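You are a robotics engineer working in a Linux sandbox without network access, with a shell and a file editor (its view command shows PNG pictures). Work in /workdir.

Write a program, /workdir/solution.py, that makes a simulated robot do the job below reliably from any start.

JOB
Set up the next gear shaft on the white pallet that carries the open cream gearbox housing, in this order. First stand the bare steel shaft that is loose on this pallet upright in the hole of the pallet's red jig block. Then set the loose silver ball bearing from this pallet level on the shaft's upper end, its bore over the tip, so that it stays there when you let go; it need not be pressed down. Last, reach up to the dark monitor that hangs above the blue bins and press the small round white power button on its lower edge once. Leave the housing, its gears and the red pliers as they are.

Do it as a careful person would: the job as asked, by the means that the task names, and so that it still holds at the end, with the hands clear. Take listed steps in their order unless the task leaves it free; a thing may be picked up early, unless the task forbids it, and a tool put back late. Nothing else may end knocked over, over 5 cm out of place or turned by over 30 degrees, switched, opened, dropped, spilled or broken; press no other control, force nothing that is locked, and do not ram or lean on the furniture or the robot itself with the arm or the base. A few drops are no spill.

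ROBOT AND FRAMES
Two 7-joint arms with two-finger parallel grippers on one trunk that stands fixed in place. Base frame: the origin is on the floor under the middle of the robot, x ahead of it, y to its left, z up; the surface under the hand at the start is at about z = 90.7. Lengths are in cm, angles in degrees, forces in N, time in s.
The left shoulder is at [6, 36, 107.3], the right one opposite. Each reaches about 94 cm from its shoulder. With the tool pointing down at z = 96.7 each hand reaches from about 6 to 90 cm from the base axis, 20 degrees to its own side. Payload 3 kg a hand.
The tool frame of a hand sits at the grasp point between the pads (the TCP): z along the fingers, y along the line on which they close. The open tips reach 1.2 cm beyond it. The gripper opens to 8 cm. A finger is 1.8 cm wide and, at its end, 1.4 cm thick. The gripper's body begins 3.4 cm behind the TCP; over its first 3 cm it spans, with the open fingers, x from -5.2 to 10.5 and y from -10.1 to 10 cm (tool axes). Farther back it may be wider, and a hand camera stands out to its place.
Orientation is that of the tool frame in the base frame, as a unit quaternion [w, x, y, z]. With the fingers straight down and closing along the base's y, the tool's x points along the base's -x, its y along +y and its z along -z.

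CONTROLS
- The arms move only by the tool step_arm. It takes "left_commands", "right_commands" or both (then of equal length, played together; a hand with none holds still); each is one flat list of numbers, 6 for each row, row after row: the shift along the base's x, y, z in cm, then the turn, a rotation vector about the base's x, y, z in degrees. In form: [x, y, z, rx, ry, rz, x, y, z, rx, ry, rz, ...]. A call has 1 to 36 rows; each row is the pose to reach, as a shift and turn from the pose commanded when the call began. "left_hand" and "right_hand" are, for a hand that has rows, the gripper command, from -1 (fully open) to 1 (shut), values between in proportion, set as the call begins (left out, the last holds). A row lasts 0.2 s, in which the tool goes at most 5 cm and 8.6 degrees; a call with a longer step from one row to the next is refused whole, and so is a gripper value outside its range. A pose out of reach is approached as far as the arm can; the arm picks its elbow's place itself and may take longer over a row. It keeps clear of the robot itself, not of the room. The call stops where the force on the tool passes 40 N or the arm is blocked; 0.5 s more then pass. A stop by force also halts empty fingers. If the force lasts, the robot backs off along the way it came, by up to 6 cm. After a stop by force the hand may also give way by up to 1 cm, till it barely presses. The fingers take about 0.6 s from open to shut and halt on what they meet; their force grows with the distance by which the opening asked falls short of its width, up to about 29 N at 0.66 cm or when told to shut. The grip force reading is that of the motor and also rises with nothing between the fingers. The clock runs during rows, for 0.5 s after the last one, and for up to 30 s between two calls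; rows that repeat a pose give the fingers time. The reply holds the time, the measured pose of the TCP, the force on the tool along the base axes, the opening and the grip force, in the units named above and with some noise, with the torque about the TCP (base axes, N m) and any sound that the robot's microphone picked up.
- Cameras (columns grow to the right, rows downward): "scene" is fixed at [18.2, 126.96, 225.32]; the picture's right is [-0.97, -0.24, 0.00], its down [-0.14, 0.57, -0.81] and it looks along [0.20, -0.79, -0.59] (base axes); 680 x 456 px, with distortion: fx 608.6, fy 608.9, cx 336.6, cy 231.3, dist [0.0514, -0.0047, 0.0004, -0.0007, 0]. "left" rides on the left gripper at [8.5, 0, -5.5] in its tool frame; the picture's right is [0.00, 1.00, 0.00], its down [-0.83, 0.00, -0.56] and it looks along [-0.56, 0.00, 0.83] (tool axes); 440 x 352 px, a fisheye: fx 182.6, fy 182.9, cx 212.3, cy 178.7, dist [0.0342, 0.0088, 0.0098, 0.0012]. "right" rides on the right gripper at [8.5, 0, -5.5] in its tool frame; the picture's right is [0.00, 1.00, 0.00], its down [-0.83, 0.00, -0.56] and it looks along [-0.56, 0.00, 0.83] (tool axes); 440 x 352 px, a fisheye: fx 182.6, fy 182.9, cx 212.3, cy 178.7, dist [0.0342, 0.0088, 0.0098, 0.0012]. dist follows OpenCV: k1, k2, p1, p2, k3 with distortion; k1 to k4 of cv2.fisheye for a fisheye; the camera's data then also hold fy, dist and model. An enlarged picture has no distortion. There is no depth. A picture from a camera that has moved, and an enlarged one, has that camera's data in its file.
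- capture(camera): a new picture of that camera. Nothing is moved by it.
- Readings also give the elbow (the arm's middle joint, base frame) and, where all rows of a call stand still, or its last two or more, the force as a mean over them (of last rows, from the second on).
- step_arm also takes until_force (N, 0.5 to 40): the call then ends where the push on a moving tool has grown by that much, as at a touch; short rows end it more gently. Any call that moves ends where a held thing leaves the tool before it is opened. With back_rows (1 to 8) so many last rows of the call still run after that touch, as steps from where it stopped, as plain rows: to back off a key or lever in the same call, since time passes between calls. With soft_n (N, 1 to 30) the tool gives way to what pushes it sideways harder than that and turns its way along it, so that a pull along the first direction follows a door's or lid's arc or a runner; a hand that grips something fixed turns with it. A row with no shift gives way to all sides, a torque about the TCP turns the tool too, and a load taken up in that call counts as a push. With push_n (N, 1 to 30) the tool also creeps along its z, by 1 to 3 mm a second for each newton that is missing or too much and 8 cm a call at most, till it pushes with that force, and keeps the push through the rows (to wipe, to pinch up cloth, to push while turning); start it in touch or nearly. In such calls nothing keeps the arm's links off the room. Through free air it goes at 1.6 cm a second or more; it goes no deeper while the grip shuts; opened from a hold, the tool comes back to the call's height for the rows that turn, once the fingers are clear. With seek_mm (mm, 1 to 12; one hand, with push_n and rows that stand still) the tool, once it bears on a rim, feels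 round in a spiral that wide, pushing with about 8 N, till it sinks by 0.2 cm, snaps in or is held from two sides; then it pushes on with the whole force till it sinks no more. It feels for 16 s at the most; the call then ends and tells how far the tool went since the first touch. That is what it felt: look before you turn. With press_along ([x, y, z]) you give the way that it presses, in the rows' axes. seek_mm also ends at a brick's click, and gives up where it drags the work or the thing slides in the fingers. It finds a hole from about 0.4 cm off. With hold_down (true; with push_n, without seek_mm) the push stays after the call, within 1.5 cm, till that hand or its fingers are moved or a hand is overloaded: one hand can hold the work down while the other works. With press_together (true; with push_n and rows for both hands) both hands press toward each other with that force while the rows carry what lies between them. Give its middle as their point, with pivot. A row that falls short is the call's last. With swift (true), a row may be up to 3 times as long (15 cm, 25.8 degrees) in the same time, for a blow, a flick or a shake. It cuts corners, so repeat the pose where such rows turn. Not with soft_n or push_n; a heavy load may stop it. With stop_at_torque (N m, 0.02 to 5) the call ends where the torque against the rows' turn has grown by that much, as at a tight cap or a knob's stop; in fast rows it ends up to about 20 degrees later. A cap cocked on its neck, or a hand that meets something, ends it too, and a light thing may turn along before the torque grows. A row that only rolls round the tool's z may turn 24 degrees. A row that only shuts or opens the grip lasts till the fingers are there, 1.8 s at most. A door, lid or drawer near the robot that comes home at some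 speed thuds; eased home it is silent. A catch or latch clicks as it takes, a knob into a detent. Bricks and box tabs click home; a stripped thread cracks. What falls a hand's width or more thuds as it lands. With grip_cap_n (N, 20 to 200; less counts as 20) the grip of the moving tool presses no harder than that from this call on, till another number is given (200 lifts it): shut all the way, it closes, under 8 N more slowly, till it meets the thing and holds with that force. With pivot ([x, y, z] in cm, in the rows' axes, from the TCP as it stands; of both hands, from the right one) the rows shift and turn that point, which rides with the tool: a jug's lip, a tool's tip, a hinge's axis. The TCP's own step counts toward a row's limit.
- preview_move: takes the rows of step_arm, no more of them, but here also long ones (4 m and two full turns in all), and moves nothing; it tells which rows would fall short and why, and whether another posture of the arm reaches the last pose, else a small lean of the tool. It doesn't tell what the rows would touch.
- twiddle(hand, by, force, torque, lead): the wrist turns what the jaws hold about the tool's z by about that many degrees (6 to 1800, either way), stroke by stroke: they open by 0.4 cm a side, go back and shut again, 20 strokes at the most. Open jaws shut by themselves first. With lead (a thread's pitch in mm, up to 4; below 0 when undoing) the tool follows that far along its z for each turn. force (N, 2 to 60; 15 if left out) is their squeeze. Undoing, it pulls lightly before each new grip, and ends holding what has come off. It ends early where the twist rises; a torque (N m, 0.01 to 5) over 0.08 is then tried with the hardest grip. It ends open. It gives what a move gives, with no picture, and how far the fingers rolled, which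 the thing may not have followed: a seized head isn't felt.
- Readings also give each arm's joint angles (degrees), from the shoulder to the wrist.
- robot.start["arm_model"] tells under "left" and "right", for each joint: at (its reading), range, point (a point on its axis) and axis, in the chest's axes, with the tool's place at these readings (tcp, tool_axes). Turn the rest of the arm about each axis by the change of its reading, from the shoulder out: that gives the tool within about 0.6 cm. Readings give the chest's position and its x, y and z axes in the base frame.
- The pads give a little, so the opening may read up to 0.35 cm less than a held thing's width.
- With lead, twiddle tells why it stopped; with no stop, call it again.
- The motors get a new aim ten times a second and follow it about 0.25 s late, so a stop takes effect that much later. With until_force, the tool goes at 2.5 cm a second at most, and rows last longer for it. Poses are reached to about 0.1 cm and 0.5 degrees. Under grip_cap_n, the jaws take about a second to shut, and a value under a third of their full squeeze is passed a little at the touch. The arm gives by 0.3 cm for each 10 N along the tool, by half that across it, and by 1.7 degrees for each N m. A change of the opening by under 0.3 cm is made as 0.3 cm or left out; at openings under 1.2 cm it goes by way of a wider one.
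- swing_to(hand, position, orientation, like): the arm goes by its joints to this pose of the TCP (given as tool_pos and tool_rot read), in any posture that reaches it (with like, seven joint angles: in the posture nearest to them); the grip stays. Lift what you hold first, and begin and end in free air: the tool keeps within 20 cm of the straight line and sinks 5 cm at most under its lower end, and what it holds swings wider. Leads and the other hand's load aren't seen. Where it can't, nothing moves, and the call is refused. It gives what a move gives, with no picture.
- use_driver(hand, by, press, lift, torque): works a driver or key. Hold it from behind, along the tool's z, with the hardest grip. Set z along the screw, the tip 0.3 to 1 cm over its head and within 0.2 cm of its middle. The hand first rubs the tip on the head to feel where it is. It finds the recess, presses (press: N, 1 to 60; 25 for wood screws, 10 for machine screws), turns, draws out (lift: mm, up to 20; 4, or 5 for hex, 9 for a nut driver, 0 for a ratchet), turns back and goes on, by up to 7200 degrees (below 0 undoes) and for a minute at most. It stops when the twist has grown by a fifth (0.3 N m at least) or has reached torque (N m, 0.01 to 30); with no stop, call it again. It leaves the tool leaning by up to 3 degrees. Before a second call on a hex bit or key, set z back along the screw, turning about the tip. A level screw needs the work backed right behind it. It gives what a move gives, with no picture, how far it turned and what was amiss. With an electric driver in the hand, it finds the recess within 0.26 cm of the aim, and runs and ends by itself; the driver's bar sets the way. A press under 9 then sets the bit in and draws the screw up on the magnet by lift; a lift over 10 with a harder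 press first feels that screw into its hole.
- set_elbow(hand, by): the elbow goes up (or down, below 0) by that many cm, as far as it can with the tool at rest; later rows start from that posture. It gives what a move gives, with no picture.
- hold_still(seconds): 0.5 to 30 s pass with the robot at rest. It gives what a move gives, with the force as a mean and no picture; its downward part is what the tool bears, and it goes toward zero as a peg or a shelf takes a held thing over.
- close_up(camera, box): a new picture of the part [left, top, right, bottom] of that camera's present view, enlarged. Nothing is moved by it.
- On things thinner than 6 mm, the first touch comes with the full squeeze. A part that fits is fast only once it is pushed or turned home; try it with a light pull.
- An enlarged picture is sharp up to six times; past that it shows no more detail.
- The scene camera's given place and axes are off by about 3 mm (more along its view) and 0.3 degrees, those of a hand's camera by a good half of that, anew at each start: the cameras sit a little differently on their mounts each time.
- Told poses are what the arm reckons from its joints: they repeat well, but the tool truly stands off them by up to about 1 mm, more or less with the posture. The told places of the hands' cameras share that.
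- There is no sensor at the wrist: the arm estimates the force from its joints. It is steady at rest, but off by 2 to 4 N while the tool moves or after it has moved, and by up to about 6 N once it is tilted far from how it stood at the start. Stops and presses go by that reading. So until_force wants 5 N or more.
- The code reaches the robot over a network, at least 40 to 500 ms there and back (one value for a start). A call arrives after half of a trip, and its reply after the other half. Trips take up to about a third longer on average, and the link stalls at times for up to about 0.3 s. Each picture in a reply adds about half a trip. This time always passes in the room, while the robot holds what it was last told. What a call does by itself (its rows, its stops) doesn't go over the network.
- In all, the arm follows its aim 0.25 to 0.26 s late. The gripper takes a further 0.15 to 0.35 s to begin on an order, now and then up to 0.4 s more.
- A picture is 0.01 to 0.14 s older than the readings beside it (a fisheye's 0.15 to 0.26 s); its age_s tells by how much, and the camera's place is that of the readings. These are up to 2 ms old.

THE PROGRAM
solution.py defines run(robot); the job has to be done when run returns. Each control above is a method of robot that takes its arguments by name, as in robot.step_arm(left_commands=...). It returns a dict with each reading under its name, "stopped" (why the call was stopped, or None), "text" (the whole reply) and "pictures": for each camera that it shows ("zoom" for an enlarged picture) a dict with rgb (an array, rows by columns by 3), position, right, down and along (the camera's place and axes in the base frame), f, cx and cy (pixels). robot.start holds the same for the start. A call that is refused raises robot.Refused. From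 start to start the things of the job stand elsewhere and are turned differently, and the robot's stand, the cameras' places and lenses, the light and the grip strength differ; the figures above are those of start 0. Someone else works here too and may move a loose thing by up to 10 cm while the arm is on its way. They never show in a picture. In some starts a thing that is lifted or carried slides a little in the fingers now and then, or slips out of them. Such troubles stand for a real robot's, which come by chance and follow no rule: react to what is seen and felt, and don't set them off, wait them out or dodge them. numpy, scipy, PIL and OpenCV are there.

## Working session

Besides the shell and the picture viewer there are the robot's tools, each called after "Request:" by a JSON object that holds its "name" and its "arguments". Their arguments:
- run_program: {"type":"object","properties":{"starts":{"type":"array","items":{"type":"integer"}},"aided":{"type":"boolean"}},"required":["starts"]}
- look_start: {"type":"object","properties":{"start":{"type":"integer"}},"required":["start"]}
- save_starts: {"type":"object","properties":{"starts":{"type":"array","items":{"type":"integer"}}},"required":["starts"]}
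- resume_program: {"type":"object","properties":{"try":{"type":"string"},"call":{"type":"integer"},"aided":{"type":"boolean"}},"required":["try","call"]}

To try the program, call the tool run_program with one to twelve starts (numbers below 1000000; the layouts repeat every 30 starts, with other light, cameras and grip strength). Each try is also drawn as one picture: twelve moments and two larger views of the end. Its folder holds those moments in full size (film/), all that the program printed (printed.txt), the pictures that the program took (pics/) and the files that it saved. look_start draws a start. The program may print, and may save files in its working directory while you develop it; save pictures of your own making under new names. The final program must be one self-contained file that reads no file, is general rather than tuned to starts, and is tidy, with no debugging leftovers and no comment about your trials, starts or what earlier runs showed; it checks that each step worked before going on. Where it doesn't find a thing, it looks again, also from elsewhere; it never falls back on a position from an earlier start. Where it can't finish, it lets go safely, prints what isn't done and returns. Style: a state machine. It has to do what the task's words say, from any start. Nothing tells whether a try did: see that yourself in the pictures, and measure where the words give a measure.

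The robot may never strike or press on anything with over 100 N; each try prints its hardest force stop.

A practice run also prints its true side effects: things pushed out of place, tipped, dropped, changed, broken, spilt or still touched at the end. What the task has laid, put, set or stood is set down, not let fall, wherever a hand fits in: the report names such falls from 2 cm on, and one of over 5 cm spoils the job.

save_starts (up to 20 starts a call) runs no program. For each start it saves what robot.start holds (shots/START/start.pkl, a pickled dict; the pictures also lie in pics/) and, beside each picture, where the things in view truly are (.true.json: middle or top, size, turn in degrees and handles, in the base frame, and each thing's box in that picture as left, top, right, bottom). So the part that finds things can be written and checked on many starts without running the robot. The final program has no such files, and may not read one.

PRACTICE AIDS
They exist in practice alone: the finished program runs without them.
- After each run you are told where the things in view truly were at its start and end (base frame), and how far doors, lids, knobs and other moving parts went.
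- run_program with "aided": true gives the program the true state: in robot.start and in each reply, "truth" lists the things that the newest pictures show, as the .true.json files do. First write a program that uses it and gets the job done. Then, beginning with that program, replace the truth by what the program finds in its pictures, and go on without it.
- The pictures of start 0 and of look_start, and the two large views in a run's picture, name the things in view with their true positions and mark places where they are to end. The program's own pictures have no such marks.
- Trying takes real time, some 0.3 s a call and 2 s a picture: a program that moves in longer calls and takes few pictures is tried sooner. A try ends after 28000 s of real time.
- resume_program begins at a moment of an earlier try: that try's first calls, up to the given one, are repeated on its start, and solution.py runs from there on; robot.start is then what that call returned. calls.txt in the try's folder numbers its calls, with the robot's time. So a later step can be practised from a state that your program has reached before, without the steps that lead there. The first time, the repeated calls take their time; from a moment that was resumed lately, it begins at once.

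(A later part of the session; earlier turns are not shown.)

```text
truly, at the end (base frame, cm): steel shaft middle [64.6, -0.1, 98.2], turned -152.0 degrees; near jig's hole top [64.6, -0.1, 92.8], turned 166.0 degrees; ball bearing middle [64.6, -0.1, 103.4], turned -143.0 degrees; mouth of the shaft's upper journal top [64.6, -0.1, 102.7], turned -152.0 degrees; monitor power button middle [82.0, 2.3, 146.6], slid to -0.0 (shut 0.0, open 0.2); gearbox cover middle [46.4, -66.8, 102.9], turned -180.0 degrees; track roller middle [36.0, -38.7, 88.0], turned to 0.0 degrees (shut 0.0, open 360.0); track roller middle [36.0, -34.2, 88.0], turned to 0.0 degrees (shut 0.0, open 360.0); track roller middle [36.0, -43.3, 88.0], turned to 0.0 degrees (shut 0.0, open 360.0); track roller middle [36.0, -29.6, 88.0], turned to 0.0 degrees (shut 0.0, open 360.0); track roller middle [36.0, 29.5, 88.0], turned to 0.0 degrees (shut 0.0, open 360.0); track roller middle [36.0, -47.8, 88.0], turned to 0.0 degrees (shut 0.0, open 360.0); pliers handle middle [51.9, 17.0, 92.6], turned to 30.0 degrees (shut 0.0, open 38.0); track roller middle [36.0, -25.1, 88.0], turned to 0.0 degrees (shut 0.0, open 360.0); track roller middle [36.0, 25.0, 88.0], turned to 0.0 degrees (shut 0.0, open 360.0); track roller middle [36.0, -52.4, 88.0], turned to -0.0 degrees (shut 0.0, open 360.0)
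truly, parts that move: pliers handle turns from 0 (shut) to 38 (open) degrees: 30 at the start, 30 to 30 on the way, 30 at the end; track roller turns from 0 (shut) to 360 (open) degrees: 0 at the start, 0 to 0 on the way, 0 at the end; track roller turns from 0 (shut) to 360 (open) degrees: 0 at the start, 0 to 0 on the way, 0 at the end; track roller turns from 0 (shut) to 360 (open) degrees: 0 at the start, 0 to 0 on the way, 0 at the end; track roller turns from 0 (shut) to 360 (open) degrees: 0 at the start, 0 to 0 on the way, 0 at the end; track roller turns from 0 (shut) to 360 (open) degrees: 0 at the start, 0 to 0 on the way, 0 at the end; track roller turns from 0 (shut) to 360 (open) degrees: 0 at the start, 0 to 0 on the way, 0 at the end; track roller turns from 0 (shut) to 360 (open) degrees: 0 at the start, 0 to 0 on the way, 0 at the end
Setback: the shaft has slid to the finger tips.
Setback: the shaft has slid to the finger tips.
Setback: the shaft has slid to the finger tips.

start 128: the program ran to its end; ended at 177 s after 87 calls; force stops 0; side effects: none; picture: runs/043_start128/film.png
truly, at the start (base frame, cm): steel shaft middle [64.8, -3.9, 97.4], turned 86.0 degrees; near jig's hole top [56.8, -1.4, 92.8], turned -175.0 degrees; ball bearing middle [60.5, 8.8, 92.7], turned -46.0 degrees; mouth of the shaft's upper journal top [64.8, -3.9, 101.9], turned 86.0 degrees; oil bottle middle [83.2, -22.2, 126.3], turned -180.0 degrees; 4 mm hex driver bit middle [84.4, 24.7, 108.2], turned -180.0 degrees; 5 mm hex driver bit middle [84.4, 23.1, 108.2], turned -180.0 degrees; parts bin middle [94.4, -36.0, 129.4], turned -180.0 degrees; thumb screw middle [61.5, 64.3, 100.8], turned 180.0 degrees; cross screwdriver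 middle [72.0, 48.0, 93.5], turned -172.0 degrees; parts bin middle [91.9, -11.5, 129.4], turned 180.0 degrees; track roller middle [63.6, -34.2, 88.0], turned to 0.0 degrees (shut 0.0, open 360.0); track roller middle [63.6, -38.7, 88.0], turned to 0.0 degrees (shut 0.0, open 360.0); track roller middle [63.6, -29.6, 88.0], turned to 0.0 degrees (shut 0.0, open 360.0); track roller middle [63.6, 29.5, 88.0], turned to 0.0 degrees (shut 0.0, open 360.0); track roller middle [63.6, -43.3, 88.0], turned to 0.0 degrees (shut 0.0, open 360.0)
truly, at the end (base frame, cm): steel shaft middle [56.8, -1.4, 98.2], turned 86.0 degrees; near jig's hole top [56.8, -1.4, 92.8], turned -175.0 degrees; ball bearing middle [56.8, -1.4, 103.4], turned -56.0 degrees; mouth of the shaft's upper journal top [56.8, -1.4, 102.7], turned 86.0 degrees; monitor power button middle [77.0, 2.3, 146.6], slid to -0.0 (shut 0.0, open 0.2); gearbox cover middle [41.4, -66.8, 102.9], turned -180.0 degrees; pliers handle middle [46.9, 17.0, 92.6], turned to 30.0 degrees (shut 0.0, open 38.0); track roller middle [31.0, -38.7, 88.0], turned to 0.0 degrees (shut 0.0, open 360.0); track roller middle [31.0, -34.2, 88.0], turned to 0.0 degrees (shut 0.0, open 360.0); track roller middle [31.0, -43.3, 88.0], turned to 0.0 degrees (shut 0.0, open 360.0); track roller middle [31.0, 29.5, 88.0], turned to 0.0 degrees (shut 0.0, open 360.0); track roller middle [31.0, -29.6, 88.0], turned to 0.0 degrees (shut 0.0, open 360.0); track roller middle [31.0, -47.8, 88.0], turned to 0.0 degrees (shut 0.0, open 360.0); thumb screw middle [61.5, 64.3, 100.8], turned 180.0 degrees; circlip pliers middle [45.7, 12.8, 92.6], turned -33.0 degrees; track roller middle [31.0, -25.1, 88.0], turned to 0.0 degrees (shut 0.0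, open 360.0)
truly, parts that move: track roller turns from 0 (shut) to 360 (open) degrees: 0 at the start, 0 to 0 on the way, 0 at the end; track roller turns from 0 (shut) to 360 (open) degrees: 0 at the start, 0 to 0 on the way, 0 at the end; track roller turns from 0 (shut) to 360 (open) degrees: 0 at the start, 0 to 0 on the way, 0 at the end; track roller turns from 0 (shut) to 360 (open) degrees: 0 at the start, 0 to 0 on the way, 0 at the end; track roller turns from 0 (shut) to 360 (open) degrees: 0 at the start, 0 to 0 on the way, 0 at the end; track roller turns from 0 (shut) to 360 (open) degrees: 0 at the start, 0 to 0 on the way, 0 at the end; track roller turns from 0 (shut) to 360 (open) degrees: 0 at the start, 0 to 0 on the way, 0 at the end; track roller turns from 0 (shut) to 360 (open) degrees: 0 at the start, 0 to 0 on the way, 0 at the end

start 129: the program ran to its end; ended at 186 s after 96 calls; force stops 0; side effects: none; picture: runs/043_start129/film.png
truly, at the start (base frame, cm): steel shaft middle [55.0, -13.6, 97.4], turned -5.0 degrees; near jig's hole top [60.2, -3.1, 92.8], turned 176.0 degrees; ball bearing middle [58.4, 7.6, 92.7], turned -100.0 degrees; mouth of the shaft's upper journal top [55.0, -13.6, 101.9], turned -5.0 degrees; thumb screw middle [61.5, 59.3, 100.8], turned 180.0 degrees; green acknowledge button middle [88.5, 26.4, 111.1], slid to -0.0 (shut 0.0, open 0.3); parts bin middle [94.4, -41.0, 129.4], turned -180.0 degrees; 4 mm hex driver bit middle [84.4, 19.7, 108.2], turned -180.0 degrees; 5 mm hex driver bit middle [84.4, 18.1, 108.2], turned -180.0 degrees; parts bin middle [91.9, -16.5, 129.4], turned 180.0 degrees; cross screwdriver middle [72.0, 43.0, 93.5], turned -172.0 degrees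; track roller middle [63.6, -34.6, 88.0], turned to 0.0 degrees (shut 0.0, open 360.0); track roller middle [63.6, -39.2, 88.0], turned to 0.0 degrees (shut 0.0, open 360.0); track roller middle [63.6, -30.1, 88.0], turned to 0.0 degrees (shut 0.0, open 360.0); gearbox cover middle [61.5, 69.1, 102.9], turned 180.0 degrees; track roller middle [63.6, -43.7, 88.0], turned to 0.0 degrees (shut 0.0, open 360.0)
truly, at the end (base frame, cm): steel shaft middle [60.1, -3.0, 98.2], turned -5.0 degrees; near jig's hole top [60.2, -3.1, 92.8], turned 176.0 degrees; ball bearing middle [60.1, -3.0, 103.4], turned -99.0 degrees; mouth of the shaft's upper journal top [60.1, -3.0, 102.7], turned -5.0 degrees; monitor power button middle [77.0, -2.7, 146.6], slid to -0.0 (shut 0.0, open 0.2); thumb screw middle [61.5, 59.3, 100.8], turned 180.0 degrees; track roller middle [31.0, -39.2, 88.0], turned to 0.0 degrees (shut 0.0, open 360.0); track roller middle [31.0, -34.6, 88.0], turned to 0.0 degrees (shut 0.0, open 360.0); input shaft middle [39.9, -9.3, 99.8], turned to 0.0 degrees (shut 0.0, open 360.0); small gear assembly middle [39.5, -9.3, 99.8], turned -180.0 degrees; track roller middle [31.0, -43.7, 88.0], turned to 0.0 degrees (shut 0.0, open 360.0); track roller middle [31.0, -30.1, 88.0], turned to 0.0 degrees (shut 0.0, open 360.0); track roller middle [31.0, -48.3, 88.0], turned to 0.0 degrees (shut 0.0, open 360.0); track roller middle [31.0, -25.5, 88.0], turned to 0.0 degrees (shut 0.0, open 360.0); track roller middle [31.0, 24.5, 88.0], turned to 0.0 degrees (shut 0.0, open 360.0); gearbox cover middle [41.4, -71.8, 102.9], turned -180.0 degrees
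truly, parts that move: green acknowledge button slides from 0 (shut) to 3 (open) mm: -0 at the start, -0 to -0 on the way, -0 at the end; track roller turns from 0 (shut) to 360 (open) degrees: 0 at the start, 0 to 0 on the way, 0 at the end; track roller turns from 0 (shut) to 360 (open) degrees: 0 at the start, 0 to 0 on the way, 0 at the end; track roller turns from 0 (shut) to 360 (open) degrees: 0 at the start, 0 to 0 on the way, 0 at the end; track roller turns from 0 (shut) to 360 (open) degrees: 0 at the start, 0 to 0 on the way, 0 at the end; track roller turns from 0 (shut) to 360 (open) degrees: 0 at the start, 0 to 0 on the way, 0 at the end; track roller turns from 0 (shut) to 360 (open) degrees: 0 at the start, 0 to 0 on the way, 0 at the end; input shaft turns from 0 (shut) to 360 (open) degrees: -0 at the start, -0 to -0 on the way, 0 at the end
Setback: the bearing is no longer where it was seen.

start 130: the program ran to its end; ended at 188 s after 87 calls; force stops 0; side effects: none; picture: runs/043_start130/film.png
truly, at the start (base frame, cm): steel shaft middle [45.1, -15.4, 97.4], turned 119.0 degrees; near jig's hole top [56.7, -16.4, 92.8], turned -2.0 degrees; ball bearing middle [56.1, 4.6, 92.7], turned 121.0 degrees; mouth of the shaft's upper journal top [45.1, -15.4, 101.9], turned 119.0 degrees; oil bottle cap middle [78.2, -32.2, 130.2], turned -180.0 degrees; oil bottle middle [78.2, -32.2, 126.3], turned -180.0 degrees; nut middle [87.2, -25.1, 124.7], turned 73.0 degrees; nut middle [87.0, -22.7, 124.7], turned 50.0 degrees; circlip middle [87.8, -48.2, 124.4], turned 100.0 degrees; parts bin middle [86.9, -21.5, 129.4], turned 180.0 degrees; thumb screw middle [56.5, 54.3, 100.8], turned 180.0 degrees; parts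 bin middle [89.4, -46.0, 129.4], turned -180.0 degrees; nut middle [89.7, -24.9, 124.7], turned -19.0 degrees; nut middle [87.0, -18.0, 124.7], turned 4.0 degrees; circlip middle [91.3, -44.2, 124.4], turned 30.0 degrees; nut middle [89.9, -22.7, 124.7], turned -42.0 degrees
truly, at the end (base frame, cm): steel shaft middle [56.7, -16.4, 98.2], turned 119.0 degrees; near jig's hole top [56.7, -16.4, 92.8], turned -1.0 degrees; ball bearing middle [56.7, -16.4, 103.4], turned 121.0 degrees; mouth of the shaft's upper journal top [56.7, -16.4, 102.7], turned 119.0 degrees; monitor power button middle [72.0, -7.7, 146.6], slid to -0.0 (shut 0.0, open 0.2); thumb screw middle [56.5, 54.3, 100.8], turned 180.0 degrees; input shaft middle [34.9, -14.3, 99.8], turned to -0.0 degrees (shut 0.0, open 360.0); small gear assembly middle [34.5, -14.3, 99.8], turned -180.0 degrees; gearbox cover middle [56.5, 64.1, 102.9], turned 180.0 degrees; oil bottle middle [78.2, -32.2, 126.3], turned -180.0 degrees; oil bottle cap middle [78.2, -32.2, 130.2], turned -180.0 degrees; track roller middle [58.6, -39.6, 88.0], turned to 0.0 degrees (shut 0.0, open 360.0); track roller middle [58.6, -35.1, 88.0], turned to 0.0 degrees (shut 0.0, open 360.0); track roller middle [58.6, -44.2, 88.0], turned to 0.0 degrees (shut 0.0, open 360.0); cross screwdriver middle [67.0, 38.0, 93.5], turned -172.0 degrees; finished output shaft middle [56.4, 65.5, 99.8], turned to 0.0 degrees (shut 0.0, open 360.0)
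truly, parts that move: input shaft turns from 0 (shut) to 360 (open) degrees: -0 at the start, -0 to -0 on the way, -0 at the end; track roller turns from 0 (shut) to 360 (open) degrees: 0 at the start, 0 to 0 on the way, 0 at the end; track roller turns from 0 (shut) to 360 (open) degrees: 0 at the start, 0 to 0 on the way, 0 at the end; track roller turns from 0 (shut) to 360 (open) degrees: 0 at the start, 0 to 0 on the way, 0 at the end; track roller turns from 0 (shut) to 360 (open) degrees: 0 at the start, 0 to 0 on the way, 0 at the end; press ram slides from 0 (shut) to 61 (open) mm: -0 at the start, -0 to -0 on the way, -0 at the end; track roller turns from 0 (shut) to 360 (open) degrees: 0 at the start, 0 to 0 on the way, 0 at the end; finished output shaft turns from 0 (shut) to 360 (open) degrees: 0 at the start, 0 to 0 on the way, 0 at the end

start 131: the program ran to its end; ended at 192 s after 102 calls; force stops 0; side effects: none; picture: runs/043_start131/film.png
truly, at the start (base frame, cm): steel shaft middle [55.7, -15.8, 97.4], turned 21.0 degrees; near jig's hole top [57.2, -1.1, 92.8], turned 180.0 degrees; ball bearing middle [61.5, 10.5, 92.7], turned -18.0 degrees; mouth of the shaft's upper journal top [55.7, -15.8, 101.9], turned 21.0 degrees; oil bottle middle [83.2, -27.2, 126.3], turned -180.0 degrees; thumb screw middle [61.5, 59.3, 100.8], turned 180.0 degrees; green acknowledge button middle [88.5, 26.4, 111.1], slid to -0.0 (shut 0.0, open 0.3); parts bin middle [94.4, -41.0, 129.4], turned -180.0 degrees; 4 mm hex driver bit middle [84.4, 19.7, 108.2], turned -180.0 degrees; 5 mm hex driver bit middle [84.4, 18.1, 108.2], turned -180.0 degrees; parts bin middle [91.9, -16.5, 129.4], turned 180.0 degrees; washer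 middle [86.7, -8.0, 124.4], turned -120.0 degrees; cross screwdriver middle [72.0, 43.0, 93.5], turned -172.0 degrees; track roller middle [63.6, -34.6, 88.0], turned to 0.0 degrees (shut 0.0, open 360.0); track roller middle [63.6, -39.2, 88.0], turned to 0.0 degrees (shut 0.0, open 360.0); track roller middle [63.6, -30.1, 88.0], turned to 0.0 degrees (shut 0.0, open 360.0)
truly, at the end (base frame, cm): steel shaft middle [57.2, -1.1, 98.2], turned 21.0 degrees; near jig's hole top [57.2, -1.1, 92.8], turned 180.0 degrees; ball bearing middle [57.2, -1.1, 103.4], turned -26.0 degrees; mouth of the shaft's upper journal top [57.2, -1.1, 102.7], turned 21.0 degrees; monitor power button middle [77.0, -2.7, 146.6], slid to -0.0 (shut 0.0, open 0.2); thumb screw middle [61.5, 59.3, 100.8], turned 180.0 degrees; track roller middle [31.0, -39.2, 88.0], turned to 0.0 degrees (shut 0.0, open 360.0); track roller middle [31.0, -34.6, 88.0], turned to 0.0 degrees (shut 0.0, open 360.0); input shaft middle [39.9, -9.3, 99.8], turned to 0.0 degrees (shut 0.0, open 360.0); small gear assembly middle [39.5, -9.3, 99.8], turned 180.0 degrees; track roller middle [31.0, -43.7, 88.0], turned to 0.0 degrees (shut 0.0, open 360.0); track roller middle [31.0, -30.1, 88.0], turned to 0.0 degrees (shut 0.0, open 360.0); track roller middle [31.0, -48.3, 88.0], turned to 0.0 degrees (shut 0.0, open 360.0); track roller middle [31.0, -25.5, 88.0], turned to 0.0 degrees (shut 0.0, open 360.0); track roller middle [31.0, 24.5, 88.0], turned to 0.0 degrees (shut 0.0, open 360.0); gearbox cover middle [41.4, -71.8, 102.9], turned -180.0 degrees
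truly, parts that move: green acknowledge button slides from 0 (shut) to 3 (open) mm: -0 at the start, -0 to -0 on the way, -0 at the end; track roller turns from 0 (shut) to 360 (open) degrees: 0 at the start, 0 to 0 on the way, 0 at the end; track roller turns from 0 (shut) to 360 (open) degrees: 0 at the start, 0 to 0 on the way, 0 at the end; track roller turns from 0 (shut) to 360 (open) degrees: 0 at the start, 0 to 0 on the way, 0 at the end; track roller turns from 0 (shut) to 360 (open) degrees: 0 at the start, 0 to 0 on the way, 0 at the end; track roller turns from 0 (shut) to 360 (open) degrees: 0 at the start, 0 to 0 on the way, 0 at the end; input shaft turns from 0 (shut) to 360 (open) degrees: -0 at the start, -0 to -0 on the way, 0 at the end; track roller turns from 0 (shut) to 360 (open) degrees: 0 at the start, 0 to 0 on the way, 0 at the end
Setback: the right hand fell short: stopped in row 4 (right hand): the held thing left the tool; the commanded pose is now the measured one.

start 132: the program ran to its end; ended at 158 s after 86 calls; force stops 0; side effects: none; picture: runs/043_start132/film.png
truly, at the start (base frame, cm): steel shaft middle [62.8, -16.6, 97.4], turned -129.0 degrees; near jig's hole top [60.3, -7.1, 92.8], turned -4.0 degrees; ball bearing middle [57.7, 3.5, 92.7], turned -61.0 degrees; mouth of the shaft's upper journal top [62.8, -16.6, 101.9], turned -129.0 degrees; oil bottle middle [83.2, -37.2, 126.3], turned -180.0 degrees; thumb screw middle [61.5, 49.3, 100.8], turned 180.0 degrees; gearbox cover middle [61.5, 59.1, 102.9], turned 180.0 degrees; parts bin middle [91.9, -26.5, 129.4], turned 180.0 degrees; input shaft middle [39.9, -19.3, 99.8], turned to -0.0 degrees (shut 0.0, open 360.0);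 small gear assembly middle [39.5, -19.3, 99.8], turned -180.0 degrees; finished output shaft middle [61.4, 60.5, 99.8], turned to 0.0 degrees (shut 0.0, open 360.0); cross screwdriver middle [72.0, 33.0, 93.5], turned -172.0 degrees; parts bin middle [94.4, -51.0, 129.4], turned -180.0 degrees; parts bin middle [91.9, -15.0, 129.4], turned -180.0 degrees; press ram middle [97.5, 41.5, 121.4], slid to -0.0 (shut 0.0, open 6.1); green acknowledge button middle [88.5, 16.4, 111.1], slid to -0.0 (shut 0.0, open 0.3)
truly, at the end (base frame, cm): steel shaft middle [60.3, -7.1, 98.2], turned -129.0 degrees; near jig's hole top [60.3, -7.1, 92.8], turned -4.0 degrees; ball bearing middle [60.3, -7.1, 103.4], turned -61.0 degrees; mouth of the shaft's upper journal top [60.3, -7.1, 102.7], turned -129.0 degrees; monitor power button middle [77.0, -12.7, 146.6], slid to -0.0 (shut 0.0, open 0.2); thumb screw middle [61.5, 49.3, 100.8], turned 180.0 degrees; input shaft middle [39.9, -19.3, 99.8], turned to 0.0 degrees (shut 0.0, open 360.0); small gear assembly middle [39.5, -19.3, 99.8], turned 180.0 degrees; gearbox cover middle [61.5, 59.1, 102.9], turned 180.0 degrees; large gear assembly middle [39.5, -12.7, 99.8], turned 180.0 degrees; output shaft middle [39.4, -12.7, 99.8], turned to 0.0 degrees (shut 0.0, open 360.0); gearbox housing middle [39.5, -14.1, 95.9], turned 180.0 degrees; finished output shaft middle [61.4, 60.5, 99.8], turned to 0.0 degrees (shut 0.0, open 360.0); track roller middle [31.0, -40.1, 88.0], turned to 0.0 degrees (shut 0.0, open 360.0); track roller middle [31.0, -35.5, 88.0], turned to 0.0 degrees (shut 0.0, open 360.0); track roller middle [31.0, -44.6, 88.0], turned to 0.0 degrees (shut 0.0, open 360.0)
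truly, parts that move: input shaft turns from 0 (shut) to 360 (open) degrees: -0 at the start, -0 to -0 on the way, 0 at the end; finished output shaft turns from 0 (shut) to 360 (open) degrees: 0 at the start, 0 to 0 on the way, 0 at the end; press ram slides from 0 (shut) to 61 (open) mm: -0 at the start, -0 to -0 on the way, -0 at the end; green acknowledge button slides from 0 (shut) to 3 (open) mm: -0 at the start, -0 to -0 on the way, -0 at the end; output shaft turns from 0 (shut) to 360 (open) degrees: 0 at the start, 0 to 0 on the way, 0 at the end; track roller turns from 0 (shut) to 360 (open) degrees: 0 at the start, 0 to 0 on the way, 0 at the end; track roller turns from 0 (shut) to 360 (open) degrees: 0 at the start, 0 to 0 on the way, 0 at the end; track roller turns from 0 (shut) to 360 (open) degrees: 0 at the start, 0 to 0 on the way, 0 at the end

start 133: the program ran to its end; ended at 180 s after 86 calls; force stops 0; side effects: none; picture: runs/043_start133/film.png
truly, at the start (base frame, cm): steel shaft middle [64.6, -14.6, 97.4], turned 107.0 degrees; near jig's hole top [65.9, -5.3, 92.8], turned -114.0 degrees; ball bearing middle [67.6, 7.0, 92.7], turned 27.0 degrees; mouth of the shaft's upper journal top [64.6, -14.6, 101.9], turned 107.0 degrees; oil bottle middle [88.2, -32.2, 126.3], turned -180.0 degrees; thumb screw middle [66.5, 54.3, 100.8], turned 180.0 degrees; finished input shaft middle [66.9, 58.9, 99.8], turned to -0.0 degrees (shut 0.0, open 360.0); input shaft middle [44.9, -14.3, 99.8], turned to -0.0 degrees (shut 0.0, open 360.0); small gear assembly middle [44.5, -14.3, 99.8], turned -180.0 degrees; gearbox cover middle [66.5, 64.1, 102.9], turned 180.0 degrees; washer middle [91.7, -13.0, 124.4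], turned -120.0 degrees; cross screwdriver middle [77.0, 38.0, 93.5], turned -172.0 degrees; parts bin middle [96.9, -21.5, 129.4], turned 180.0 degrees; green acknowledge button middle [93.4, 21.4, 111.1], slid to -0.0 (shut 0.0, open 0.3); finished output shaft middle [66.4, 65.5, 99.8], turned to 0.0 degrees (shut 0.0, open 360.0); large gear assembly middle [44.5, -7.7, 99.8], turned -180.0 degrees
truly, at the end (base frame, cm): steel shaft middle [65.9, -5.3, 98.2], turned 107.0 degrees; near jig's hole top [65.9, -5.3, 92.8], turned -114.0 degrees; ball bearing middle [65.9, -5.3, 103.4], turned 28.0 degrees; mouth of the shaft's upper journal top [65.9, -5.3, 102.7], turned 107.0 degrees; monitor power button middle [82.0, -7.7, 146.6], slid to -0.0 (shut 0.0, open 0.2); small gear assembly middle [44.5, -14.3, 99.8], turned 180.0 degrees; input shaft middle [44.9, -14.3, 99.8], turned to 0.0 degrees (shut 0.0, open 360.0); thumb screw middle [66.5, 54.3, 100.8], turned 180.0 degrees; track roller middle [36.0, -39.6, 88.0], turned to 0.0 degrees (shut 0.0, open 360.0); track roller middle [36.0, -35.1, 88.0], turned to 0.0 degrees (shut 0.0, open 360.0); track roller middle [36.0, -44.2, 88.0], turned to 0.0 degrees (shut 0.0, open 360.0); track roller middle [36.0, -30.5, 88.0], turned to 0.0 degrees (shut 0.0, open 360.0); track roller middle [36.0, -48.7, 88.0], turned to 0.0 degrees (shut 0.0, open 360.0); track roller middle [36.0, -26.0, 88.0], turned to 0.0 degrees (shut 0.0, open 360.0); output shaft middle [44.4, -7.7, 99.8], turned to 0.0 degrees (shut 0.0, open 360.0); large gear assembly middle [44.5, -7.7, 99.8], turned 180.0 degrees
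truly, parts that move: finished input shaft turns from 0 (shut) to 360 (open) degrees: -0 at the start, -0 to -0 on the way, -0 at the end; input shaft turns from 0 (shut) to 360 (open) degrees: -0 at the start, -0 to -0 on the way, 0 at the end; green acknowledge button slides from 0 (shut) to 3 (open) mm: -0 at the start, -0 to -0 on the way, -0 at the end; finished output shaft turns from 0 (shut) to 360 (open) degrees: 0 at the start, 0 to 0 on the way, 0 at the end; track roller turns from 0 (shut) to 360 (open) degrees: 0 at the start, 0 to 0 on the way, 0 at the end; track roller turns from 0 (shut) to 360 (open) degrees: 0 at the start, 0 to 0 on the way, 0 at the end; track roller turns from 0 (shut) to 360 (open) degrees: 0 at the start, 0 to 0 on the way, 0 at the end; track roller turns from 0 (shut) to 360 (open) degrees: 0 at the start, 0 to 0 on the way, 0 at the end

start 134: the program ran to its end; ended at 261 s after 114 calls; force stops 0; side effects: none; picture: runs/043_start134/film.png
truly, at the start (base frame, cm): steel shaft middle [61.2, -9.2, 97.4], turned -168.0 degrees; near jig's hole top [66.2, 1.5, 92.8], turned 9.0 degrees; ball bearing middle [66.9, 11.3, 92.7], turned -18.0 degrees; mouth of the shaft's upper journal top [61.2, -9.2, 101.9], turned -168.0 degrees; oil bottle middle [88.2, -27.2, 126.3], turned -180.0 degrees; thumb screw middle [66.5, 59.3, 100.8], turned 180.0 degrees; 4 mm hex driver bit middle [89.4, 19.7, 108.2], turned -180.0 degrees; input shaft middle [44.9, -9.3, 99.8], turned to -0.0 degrees (shut 0.0, open 360.0); small gear assembly middle [44.5, -9.3, 99.8], turned -180.0 degrees; 5 mm hex driver bit middle [89.4, 18.1, 108.2], turned -180.0 degrees; parts bin middle [99.4, -41.0, 129.4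], turned -180.0 degrees; cross screwdriver middle [77.0, 43.0, 93.5], turned -172.0 degrees; track roller middle [68.6, -34.6, 88.0], turned to 0.0 degrees (shut 0.0, open 360.0); track roller middle [68.6, -39.2, 88.0], turned to 0.0 degrees (shut 0.0, open 360.0); track roller middle [68.6, -30.1, 88.0], turned to 0.0 degrees (shut 0.0, open 360.0); gearbox cover middle [66.5, 69.1, 102.9], turned 180.0 degrees
truly, at the end (base frame, cm): steel shaft middle [66.2, 1.5, 98.2], turned -168.0 degrees; near jig's hole top [66.2, 1.5, 92.8], turned 9.0 degrees; ball bearing middle [66.2, 1.5, 103.4], turned -13.0 degrees; mouth of the shaft's upper journal top [66.2, 1.5, 102.7], turned -168.0 degrees; monitor power button middle [82.0, -2.7, 146.6], slid to -0.0 (shut 0.0, open 0.2); track roller middle [36.0, -39.2, 88.0], turned to 0.0 degrees (shut 0.0, open 360.0); track roller middle [36.0, -34.6, 88.0], turned to 0.0 degrees (shut 0.0, open 360.0); track roller middle [36.0, -43.7, 88.0], turned to 0.0 degrees (shut 0.0, open 360.0); track roller middle [36.0, -30.1, 88.0], turned to 0.0 degrees (shut 0.0, open 360.0); track roller middle [36.0, -48.3, 88.0], turned to 0.0 degrees (shut 0.0, open 360.0); small gear assembly middle [44.5, -9.3, 99.8], turned 180.0 degrees; input shaft middle [44.9, -9.3, 99.8], turned to -0.0 degrees (shut 0.0, open 360.0); track roller middle [36.0, -25.5, 88.0], turned to 0.0 degrees (shut 0.0, open 360.0); thumb screw middle [66.5, 59.3, 100.8], turned 180.0 degrees; track roller middle [36.0, 24.5, 88.0], turned to 0.0 degrees (shut 0.0, open 360.0); track roller middle [36.0, -52.8, 88.0], turned to 0.0 degrees (shut 0.0, open 360.0)
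truly, parts that move: input shaft turns from 0 (shut) to 360 (open) degrees: -0 at the start, -0 to -0 on the way, -0 at the end; track roller turns from 0 (shut) to 360 (open) degrees: 0 at the start, 0 to 0 on the way, 0 at the end; track roller turns from 0 (shut) to 360 (open) degrees: 0 at the start, 0 to 0 on the way, 0 at the end; track roller turns from 0 (shut) to 360 (open) degrees: 0 at the start, 0 to 0 on the way, 0 at the end; track roller turns from 0 (shut) to 360 (open) degrees: 0 at the start, 0 to 0 on the way, 0 at the end; track roller turns from 0 (shut) to 360 (open) degrees: 0 at the start, 0 to 0 on the way, 0 at the end; track roller turns from 0 (shut) to 360 (open) degrees: 0 at the start, 0 to 0 on the way, 0 at the end; track roller turns from 0 (shut) to 360 (open) degrees: 0 at the start, 0 to 0 on the way, 0 at the end
Setback: the left hand fell short: stopped in row 5 (left hand): the held thing left the tool; the commanded pose is now the measured one.

start 135: the program ran to its end; ended at 165 s after 86 calls; force stops 0; side effects: none; picture: runs/043_start135/film.png
truly, at the start (base frame, cm): steel shaft middle [52.1, -13.7, 97.4], turned -127.0 degrees; near jig's hole top [57.2, -6.1, 92.8], turned 180.0 degrees; ball bearing middle [60.6, 9.5, 92.7], turned -159.0 degrees; mouth of the shaft's upper journal top [52.1, -13.7, 101.9], turned -127.0 degrees; thumb screw middle [61.5, 54.3, 100.8], turned 180.0 degrees; parts bin middle [91.9, -21.5, 129.4], turned 180.0 degrees; parts bin middle [94.4, -46.0, 129.4], turned -180.0 degrees; green acknowledge button middle [88.5, 21.4, 111.1], slid to -0.0 (shut 0.0, open 0.3); gearbox cover middle [61.5, 64.1, 102.9], turned 180.0 degrees; cross screwdriver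 middle [72.0, 38.0, 93.5], turned -172.0 degrees; 4 mm hex driver bit middle [84.4, 14.7, 108.2], turned -180.0 degrees; input shaft middle [39.9, -14.3, 99.8], turned to -0.0 degrees (shut 0.0, open 360.0); small gear assembly middle [39.5, -14.3, 99.8], turned -180.0 degrees; 5 mm hex driver bit middle [84.4, 13.1, 108.2], turned -180.0 degrees; press ram middle [97.5, 46.5, 121.4], slid to -0.0 (shut 0.0, open 6.1); finished output shaft middle [61.4, 65.5, 99.8], turned to 0.0 degrees (shut 0.0, open 360.0)
truly, at the end (base frame, cm): steel shaft middle [57.2, -6.2, 98.2], turned -126.0 degrees; near jig's hole top [57.2, -6.1, 92.8], turned 180.0 degrees; ball bearing middle [57.2, -6.2, 103.4], turned -159.0 degrees; mouth of the shaft's upper journal top [57.2, -6.2, 102.7], turned -126.0 degrees; monitor power button middle [77.0, -7.7, 146.6], slid to -0.0 (shut 0.0, open 0.2); thumb screw middle [61.5, 54.3, 100.8], turned 180.0 degrees; input shaft middle [39.9, -14.3, 99.8], turned to -0.0 degrees (shut 0.0, open 360.0); small gear assembly middle [39.5, -14.3, 99.8], turned 180.0 degrees; track roller middle [31.0, -39.6, 88.0], turned to 0.0 degrees (shut 0.0, open 360.0); track roller middle [31.0, -35.1, 88.0], turned to 0.0 degrees (shut 0.0, open 360.0); track roller middle [31.0, -44.2, 88.0], turned to 0.0 degrees (shut 0.0, open 360.0); track roller middle [31.0, -30.5, 88.0], turned to 0.0 degrees (shut 0.0, open 360.0); gearbox cover middle [61.5, 64.1, 102.9], turned 180.0 degrees; large gear assembly middle [39.5, -7.7, 99.8], turned 180.0 degrees; output shaft middle [39.4, -7.7, 99.8], turned to -0.0 degrees (shut 0.0, open 360.0); track roller middle [31.0, -48.7, 88.0], turned to 0.0 degrees (shut 0.0, open 360.0)
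truly, parts that move: green acknowledge button slides from 0 (shut) to 3 (open) mm: -0 at the start, -0 to -0 on the way, -0 at the end; input shaft turns from 0 (shut) to 360 (open) degrees: -0 at the start, -0 to -0 on the way, -0 at the end; press ram slides from 0 (shut) to 61 (open) mm: -0 at the start, -0 to -0 on the way, -0 at the end; finished output shaft turns from 0 (shut) to 360 (open) degrees: 0 at the start, 0 to 0 on the way, 0 at the end; track roller turns from 0 (shut) to 360 (open) degrees: 0 at the start, 0 to 0 on the way, 0 at the end; track roller turns from 0 (shut) to 360 (open) degrees: 0 at the start, 0 to 0 on the way, 0 at the end; track roller turns from 0 (shut) to 360 (open) degrees: 0 at the start, 0 to 0 on the way, 0 at the end; track roller turns from 0 (shut) to 360 (open) degrees: 0 at the start, 0 to 0 on the way, 0 at the end
```

```bash
cd /workdir; cat lastpics.py ends.py; python3 lastpics.py 043; python3 ends.py 043; for d in runs/043_*; do echo $d presses $(grep -c back_rows $d/calls.txt); done; tail -22 runs/043_start124/calls.txt | cut -c1-170
```

```text
import sys,glob
from PIL import Image,ImageDraw
ds=sorted(glob.glob(f'runs/{sys.argv[1]}_*')); W=110
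m=Image.new('RGB',(W*len(ds),W))
for k,d in enumerate(ds):
    i=Image.open(sorted(glob.glob(d+'/pics/*zoom.png'))[-1]).convert('RGB').resize((W,W)); ImageDraw.Draw(i).text((4,W-14),d[9:],fill='red'); m.paste(i,(k*W,0))
m.save('/tmp/last.png')
import sys,glob
from PIL import Image,ImageDraw
ds=sorted(glob.glob(f'runs/{sys.argv[1]}_*'))
W,H=340,228
m=Image.new('RGB',(W*4,H*((len(ds)+3)//4)))
for k,d in enumerate(ds):
    f=sorted(glob.glob(d+'/film/*'))
    f=[x for x in f if x.endswith(('png','jpg'))]
    i=Image.open(f[11] if len(f)>11 else f[-1]).convert('RGB').resize((W,H)); ImageDraw.Draw(i).text((4,4),d[9:],fill='yellow'); m.paste(i,(k%4*W,k//4*H))
m.save('/tmp/ends.png'); print(f)
['runs/043_start135/film/00_0s.png', 'runs/043_start135/film/01_15s.png', 'runs/043_start135/film/02_29s.png', 'runs/043_start135/film/03_44s.png', 'runs/043_start135/film/04_57s.png', 'runs/043_start135/film/05_67s.png', 'runs/043_start135/film/06_89s.png', 'runs/043_start135/film/07_103s.png', 'runs/043_start135/film/08_118s.png', 'runs/043_start135/film/09_135s.png', 'runs/043_start135/film/10_154s.png', 'runs/043_start135/film/11_165s.png']
runs/043_start124 presses 0
runs/043_start125 presses 0
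runs/043_start126 presses 0
runs/043_start127 presses 0
runs/043_start128 presses 0
runs/043_start129 presses 0
runs/043_start130 presses 0
runs/043_start131 presses 0
runs/043_start132 presses 0
runs/043_start133 presses 0
runs/043_start134 presses 0
runs/043_start135 presses 0
79 184.5 s step_arm
80 185.0 s close_up
81 189.5 s step_arm
82 189.9 s close_up
83 193.0 s step_arm
84 193.4 s close_up
85 195.9 s step_arm
86 196.4 s close_up
87 198.6 s step_arm
88 199.0 s close_up
89 204.3 s step_arm
90 206.5 s step_arm
91 208.8 s step_arm
92 213.3 s step_arm
93 215.0 s step_arm
94 220.2 s step_arm
95 220.6 s close_up
96 222.7 s step_arm
97 225.1 s step_arm
98 228.2 s step_arm
99 229.7 s step_arm
100 232.7 s step_arm
```

View /tmp/last.png

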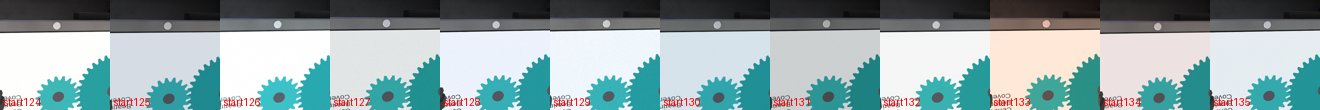

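View /tmp/ends.png

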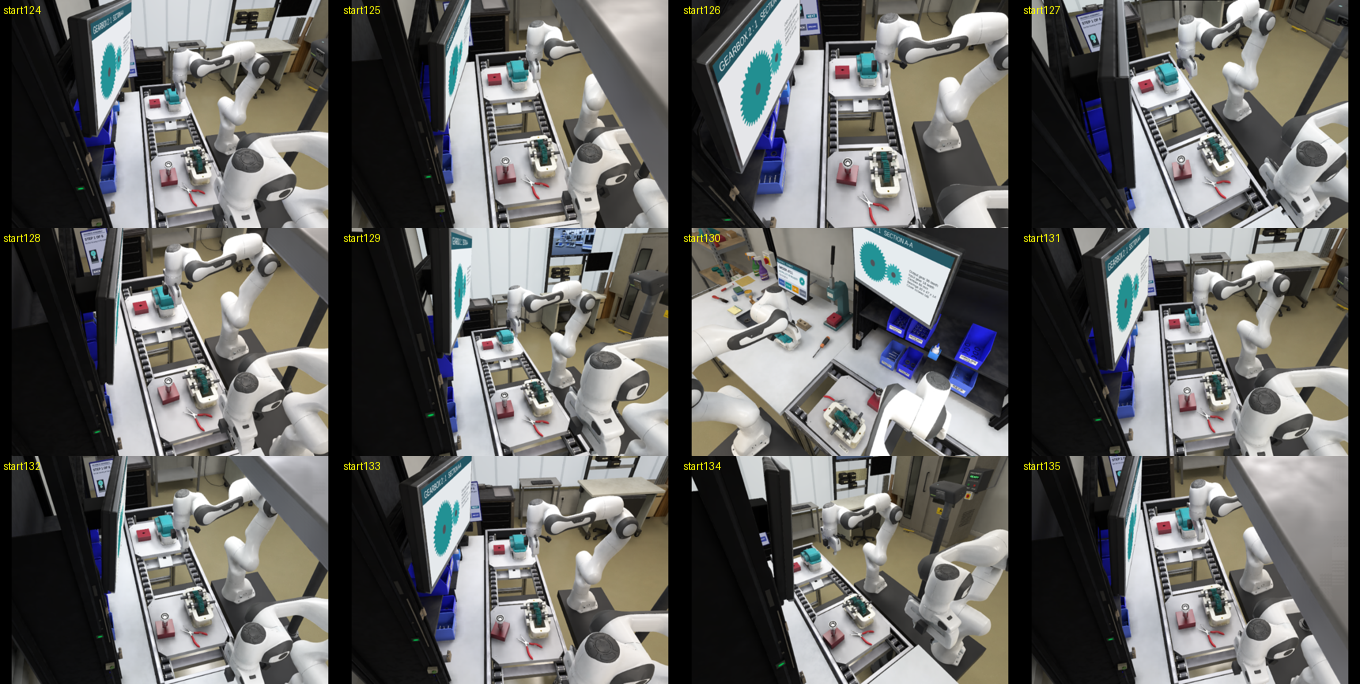

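Request:
{"name": "run_program", "arguments": {"starts": [136,137,138,139,140,141,142,143,144,145,146,147]}}

```text
start 136: the program ran to its end; ended at 163 s after 86 calls; force stops 0; side effects: none; picture: runs/044_start136/film.png
truly, at the start (base frame, cm): steel shaft middle [56.1, -10.6, 97.4], turned -136.0 degrees; near jig's hole top [60.1, -1.8, 92.8], turned 98.0 degrees; ball bearing middle [63.3, 9.8, 92.7], turned -177.0 degrees; mouth of the shaft's upper journal top [56.1, -10.6, 101.9], turned -136.0 degrees; oil bottle middle [83.2, -27.2, 126.3], turned -180.0 degrees; thumb screw middle [61.5, 59.3, 100.8], turned 180.0 degrees; green acknowledge button middle [88.5, 26.4, 111.1], slid to -0.0 (shut 0.0, open 0.3); parts bin middle [94.4, -41.0, 129.4], turned -180.0 degrees; 4 mm hex driver bit middle [84.4, 19.7, 108.2], turned -180.0 degrees; 5 mm hex driver bit middle [84.4, 18.1, 108.2], turned -180.0 degrees; parts bin middle [91.9, -16.5, 129.4], turned 180.0 degrees; washer middle [86.7, -8.0, 124.4], turned -120.0 degrees; cross screwdriver middle [72.0, 43.0, 93.5], turned -172.0 degrees; track roller middle [63.6, -34.6, 88.0], turned to 0.0 degrees (shut 0.0, open 360.0); track roller middle [63.6, -39.2, 88.0], turned to 0.0 degrees (shut 0.0, open 360.0); track roller middle [63.6, -30.1, 88.0], turned to 0.0 degrees (shut 0.0, open 360.0)
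truly, at the end (base frame, cm): steel shaft middle [60.1, -1.8, 98.2], turned -136.0 degrees; near jig's hole top [60.1, -1.8, 92.8], turned 98.0 degrees; ball bearing middle [60.1, -1.8, 103.4], turned -173.0 degrees; mouth of the shaft's upper journal top [60.1, -1.8, 102.7], turned -136.0 degrees; monitor power button middle [77.0, -2.7, 146.6], slid to -0.0 (shut 0.0, open 0.2); thumb screw middle [61.5, 59.3, 100.8], turned 180.0 degrees; track roller middle [31.0, -39.2, 88.0], turned to 0.0 degrees (shut 0.0, open 360.0); track roller middle [31.0, -34.6, 88.0], turned to 0.0 degrees (shut 0.0, open 360.0); input shaft middle [39.9, -9.3, 99.8], turned to 0.0 degrees (shut 0.0, open 360.0); small gear assembly middle [39.5, -9.3, 99.8], turned -180.0 degrees; track roller middle [31.0, -43.7, 88.0], turned to 0.0 degrees (shut 0.0, open 360.0); track roller middle [31.0, -30.1, 88.0], turned to 0.0 degrees (shut 0.0, open 360.0); track roller middle [31.0, -48.3, 88.0], turned to 0.0 degrees (shut 0.0, open 360.0); track roller middle [31.0, -25.5, 88.0], turned to 0.0 degrees (shut 0.0, open 360.0); track roller middle [31.0, 24.5, 88.0], turned to 0.0 degrees (shut 0.0, open 360.0); gearbox cover middle [41.4, -71.8, 102.9], turned -180.0 degrees
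truly, parts that move: green acknowledge button slides from 0 (shut) to 3 (open) mm: -0 at the start, -0 to -0 on the way, -0 at the end; track roller turns from 0 (shut) to 360 (open) degrees: 0 at the start, 0 to 0 on the way, 0 at the end; track roller turns from 0 (shut) to 360 (open) degrees: 0 at the start, 0 to 0 on the way, 0 at the end; track roller turns from 0 (shut) to 360 (open) degrees: 0 at the start, 0 to 0 on the way, 0 at the end; track roller turns from 0 (shut) to 360 (open) degrees: 0 at the start, 0 to 0 on the way, 0 at the end; track roller turns from 0 (shut) to 360 (open) degrees: 0 at the start, 0 to 0 on the way, 0 at the end; input shaft turns from 0 (shut) to 360 (open) degrees: -0 at the start, -0 to -0 on the way, 0 at the end; track roller turns from 0 (shut) to 360 (open) degrees: 0 at the start, 0 to 0 on the way, 0 at the end

start 137: the program ran to its end; ended at 215 s after 100 calls; force stops 0; side effects: none; picture: runs/044_start137/film.png
truly, at the start (base frame, cm): steel shaft middle [63.5, -8.2, 97.4], turned -90.0 degrees; near jig's hole top [65.6, 0.9, 92.8], turned 158.0 degrees; ball bearing middle [65.3, 13.0, 92.7], turned 143.0 degrees; mouth of the shaft's upper journal top [63.5, -8.2, 101.9], turned -90.0 degrees; oil bottle middle [88.2, -27.2, 126.3], turned -180.0 degrees; thumb screw middle [66.5, 59.3, 100.8], turned 180.0 degrees; green acknowledge button middle [93.4, 26.4, 111.1], slid to -0.0 (shut 0.0, open 0.3); 4 mm hex driver bit middle [89.4, 19.7, 108.2], turned -180.0 degrees; input shaft middle [44.9, -9.3, 99.8], turned to -0.0 degrees (shut 0.0, open 360.0); small gear assembly middle [44.5, -9.3, 99.8], turned -180.0 degrees; 5 mm hex driver bit middle [89.4, 18.1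, 108.2], turned -180.0 degrees; parts bin middle [99.4, -41.0, 129.4], turned -180.0 degrees; cross screwdriver middle [77.0, 43.0, 93.5], turned -172.0 degrees; track roller middle [68.6, -34.6, 88.0], turned to 0.0 degrees (shut 0.0, open 360.0); track roller middle [68.6, -39.2, 88.0], turned to 0.0 degrees (shut 0.0, open 360.0); track roller middle [68.6, -30.1, 88.0], turned to 0.0 degrees (shut 0.0, open 360.0)
truly, at the end (base frame, cm): steel shaft middle [65.6, 0.9, 98.2], turned -90.0 degrees; near jig's hole top [65.6, 0.9, 92.8], turned 159.0 degrees; ball bearing middle [65.6, 0.9, 103.4], turned 143.0 degrees; mouth of the shaft's upper journal top [65.6, 0.9, 102.7], turned -90.0 degrees; monitor power button middle [82.0, -2.7, 146.6], slid to -0.0 (shut 0.0, open 0.2); track roller middle [36.0, -39.2, 88.0], turned to 0.0 degrees (shut 0.0, open 360.0); track roller middle [36.0, -34.6, 88.0], turned to 0.0 degrees (shut 0.0, open 360.0); track roller middle [36.0, -43.7, 88.0], turned to 0.0 degrees (shut 0.0, open 360.0); track roller middle [36.0, -30.1, 88.0], turned to 0.0 degrees (shut 0.0, open 360.0); track roller middle [36.0, -48.3, 88.0], turned to 0.0 degrees (shut 0.0, open 360.0); small gear assembly middle [44.5, -9.3, 99.8], turned -180.0 degrees; input shaft middle [44.9, -9.3, 99.8], turned to 0.0 degrees (shut 0.0, open 360.0); track roller middle [36.0, -25.5, 88.0], turned to 0.0 degrees (shut 0.0, open 360.0); thumb screw middle [66.5, 59.3, 100.8], turned 180.0 degrees; track roller middle [36.0, 24.5, 88.0], turned to 0.0 degrees (shut 0.0, open 360.0); track roller middle [36.0, -52.8, 88.0], turned to 0.0 degrees (shut 0.0, open 360.0)
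truly, parts that move: green acknowledge button slides from 0 (shut) to 3 (open) mm: -0 at the start, -0 to -0 on the way, -0 at the end; input shaft turns from 0 (shut) to 360 (open) degrees: -0 at the start, -0 to -0 on the way, 0 at the end; track roller turns from 0 (shut) to 360 (open) degrees: 0 at the start, 0 to 0 on the way, 0 at the end; track roller turns from 0 (shut) to 360 (open) degrees: 0 at the start, 0 to 0 on the way, 0 at the end; track roller turns from 0 (shut) to 360 (open) degrees: 0 at the start, 0 to 0 on the way, 0 at the end; track roller turns from 0 (shut) to 360 (open) degrees: 0 at the start, 0 to 0 on the way, 0 at the end; track roller turns from 0 (shut) to 360 (open) degrees: 0 at the start, 0 to 0 on the way, 0 at the end; track roller turns from 0 (shut) to 360 (open) degrees: 0 at the start, 0 to 0 on the way, 0 at the end

start 138: the program ran to its end; ended at 165 s after 86 calls; force stops 0; side effects: none; picture: runs/044_start138/film.png
truly, at the start (base frame, cm): steel shaft middle [68.4, -9.8, 97.4], turned 98.0 degrees; near jig's hole top [62.2, -1.1, 92.8], turned 180.0 degrees; ball bearing middle [63.2, 6.9, 92.7], turned 179.0 degrees; mouth of the shaft's upper journal top [68.4, -9.8, 101.9], turned 98.0 degrees; monitor power button middle [82.0, -2.7, 146.6], slid to -0.0 (shut 0.0, open 0.2); oil bottle cap middle [88.2, -27.2, 130.2], turned -180.0 degrees; oil bottle middle [88.2, -27.2, 126.3], turned -180.0 degrees; thumb screw middle [66.5, 59.3, 100.8], turned 180.0 degrees; nut middle [92.1, -19.9, 124.7], turned -103.0 degrees; nut middle [91.8, -17.7, 124.7], turned -126.0 degrees; green acknowledge button middle [93.4, 26.4, 111.1], slid to -0.0 (shut 0.0, open 0.3); 4 mm hex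 driver bit middle [89.4, 19.7, 108.2], turned -180.0 degrees; input shaft middle [44.9, -9.3, 99.8], turned to -0.0 degrees (shut 0.0, open 360.0); small gear assembly middle [44.5, -9.3, 99.8], turned -180.0 degrees; 5 mm hex driver bit middle [89.4, 18.1, 108.2], turned -180.0 degrees; parts bin middle [99.4, -41.0, 129.4], turned -180.0 degrees
truly, at the end (base frame, cm): steel shaft middle [62.2, -1.1, 98.2], turned 98.0 degrees; near jig's hole top [62.2, -1.1, 92.8], turned 180.0 degrees; ball bearing middle [62.2, -1.1, 103.4], turned 179.0 degrees; mouth of the shaft's upper journal top [62.2, -1.1, 102.7], turned 98.0 degrees; monitor power button middle [82.0, -2.7, 146.6], slid to -0.0 (shut 0.0, open 0.2); track roller middle [36.0, -39.2, 88.0], turned to 0.0 degrees (shut 0.0, open 360.0); track roller middle [36.0, -34.6, 88.0], turned to 0.0 degrees (shut 0.0, open 360.0); track roller middle [36.0, -43.7, 88.0], turned to 0.0 degrees (shut 0.0, open 360.0); track roller middle [36.0, -30.1, 88.0], turned to 0.0 degrees (shut 0.0, open 360.0); small gear assembly middle [44.5, -9.3, 99.8], turned 180.0 degrees; track roller middle [36.0, -48.3, 88.0], turned to 0.0 degrees (shut 0.0, open 360.0); input shaft middle [44.9, -9.3, 99.8], turned to -0.0 degrees (shut 0.0, open 360.0); track roller middle [36.0, -25.5, 88.0], turned to 0.0 degrees (shut 0.0, open 360.0); thumb screw middle [66.5, 59.3, 100.8], turned 180.0 degrees; track roller middle [36.0, 24.5, 88.0], turned to 0.0 degrees (shut 0.0, open 360.0); track roller middle [36.0, -52.8, 88.0], turned to 0.0 degrees (shut 0.0, open 360.0)
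truly, parts that move: monitor power button slides from 0 (shut) to 2 (open) mm: -0 at the start, -0 to -0 on the way, -0 at the end; green acknowledge button slides from 0 (shut) to 3 (open) mm: -0 at the start, -0 to -0 on the way, -0 at the end; input shaft turns from 0 (shut) to 360 (open) degrees: -0 at the start, -0 to -0 on the way, -0 at the end; track roller turns from 0 (shut) to 360 (open) degrees: 0 at the start, 0 to 0 on the way, 0 at the end; track roller turns from 0 (shut) to 360 (open) degrees: 0 at the start, 0 to 0 on the way, 0 at the end; track roller turns from 0 (shut) to 360 (open) degrees: 0 at the start, 0 to 0 on the way, 0 at the end; track roller turns from 0 (shut) to 360 (open) degrees: 0 at the start, 0 to 0 on the way, 0 at the end; track roller turns from 0 (shut) to 360 (open) degrees: 0 at the start, 0 to 0 on the way, 0 at the end

start 139: the program ran to its end; ended at 166 s after 86 calls; force stops 0; side effects: none; picture: runs/044_start139/film.png
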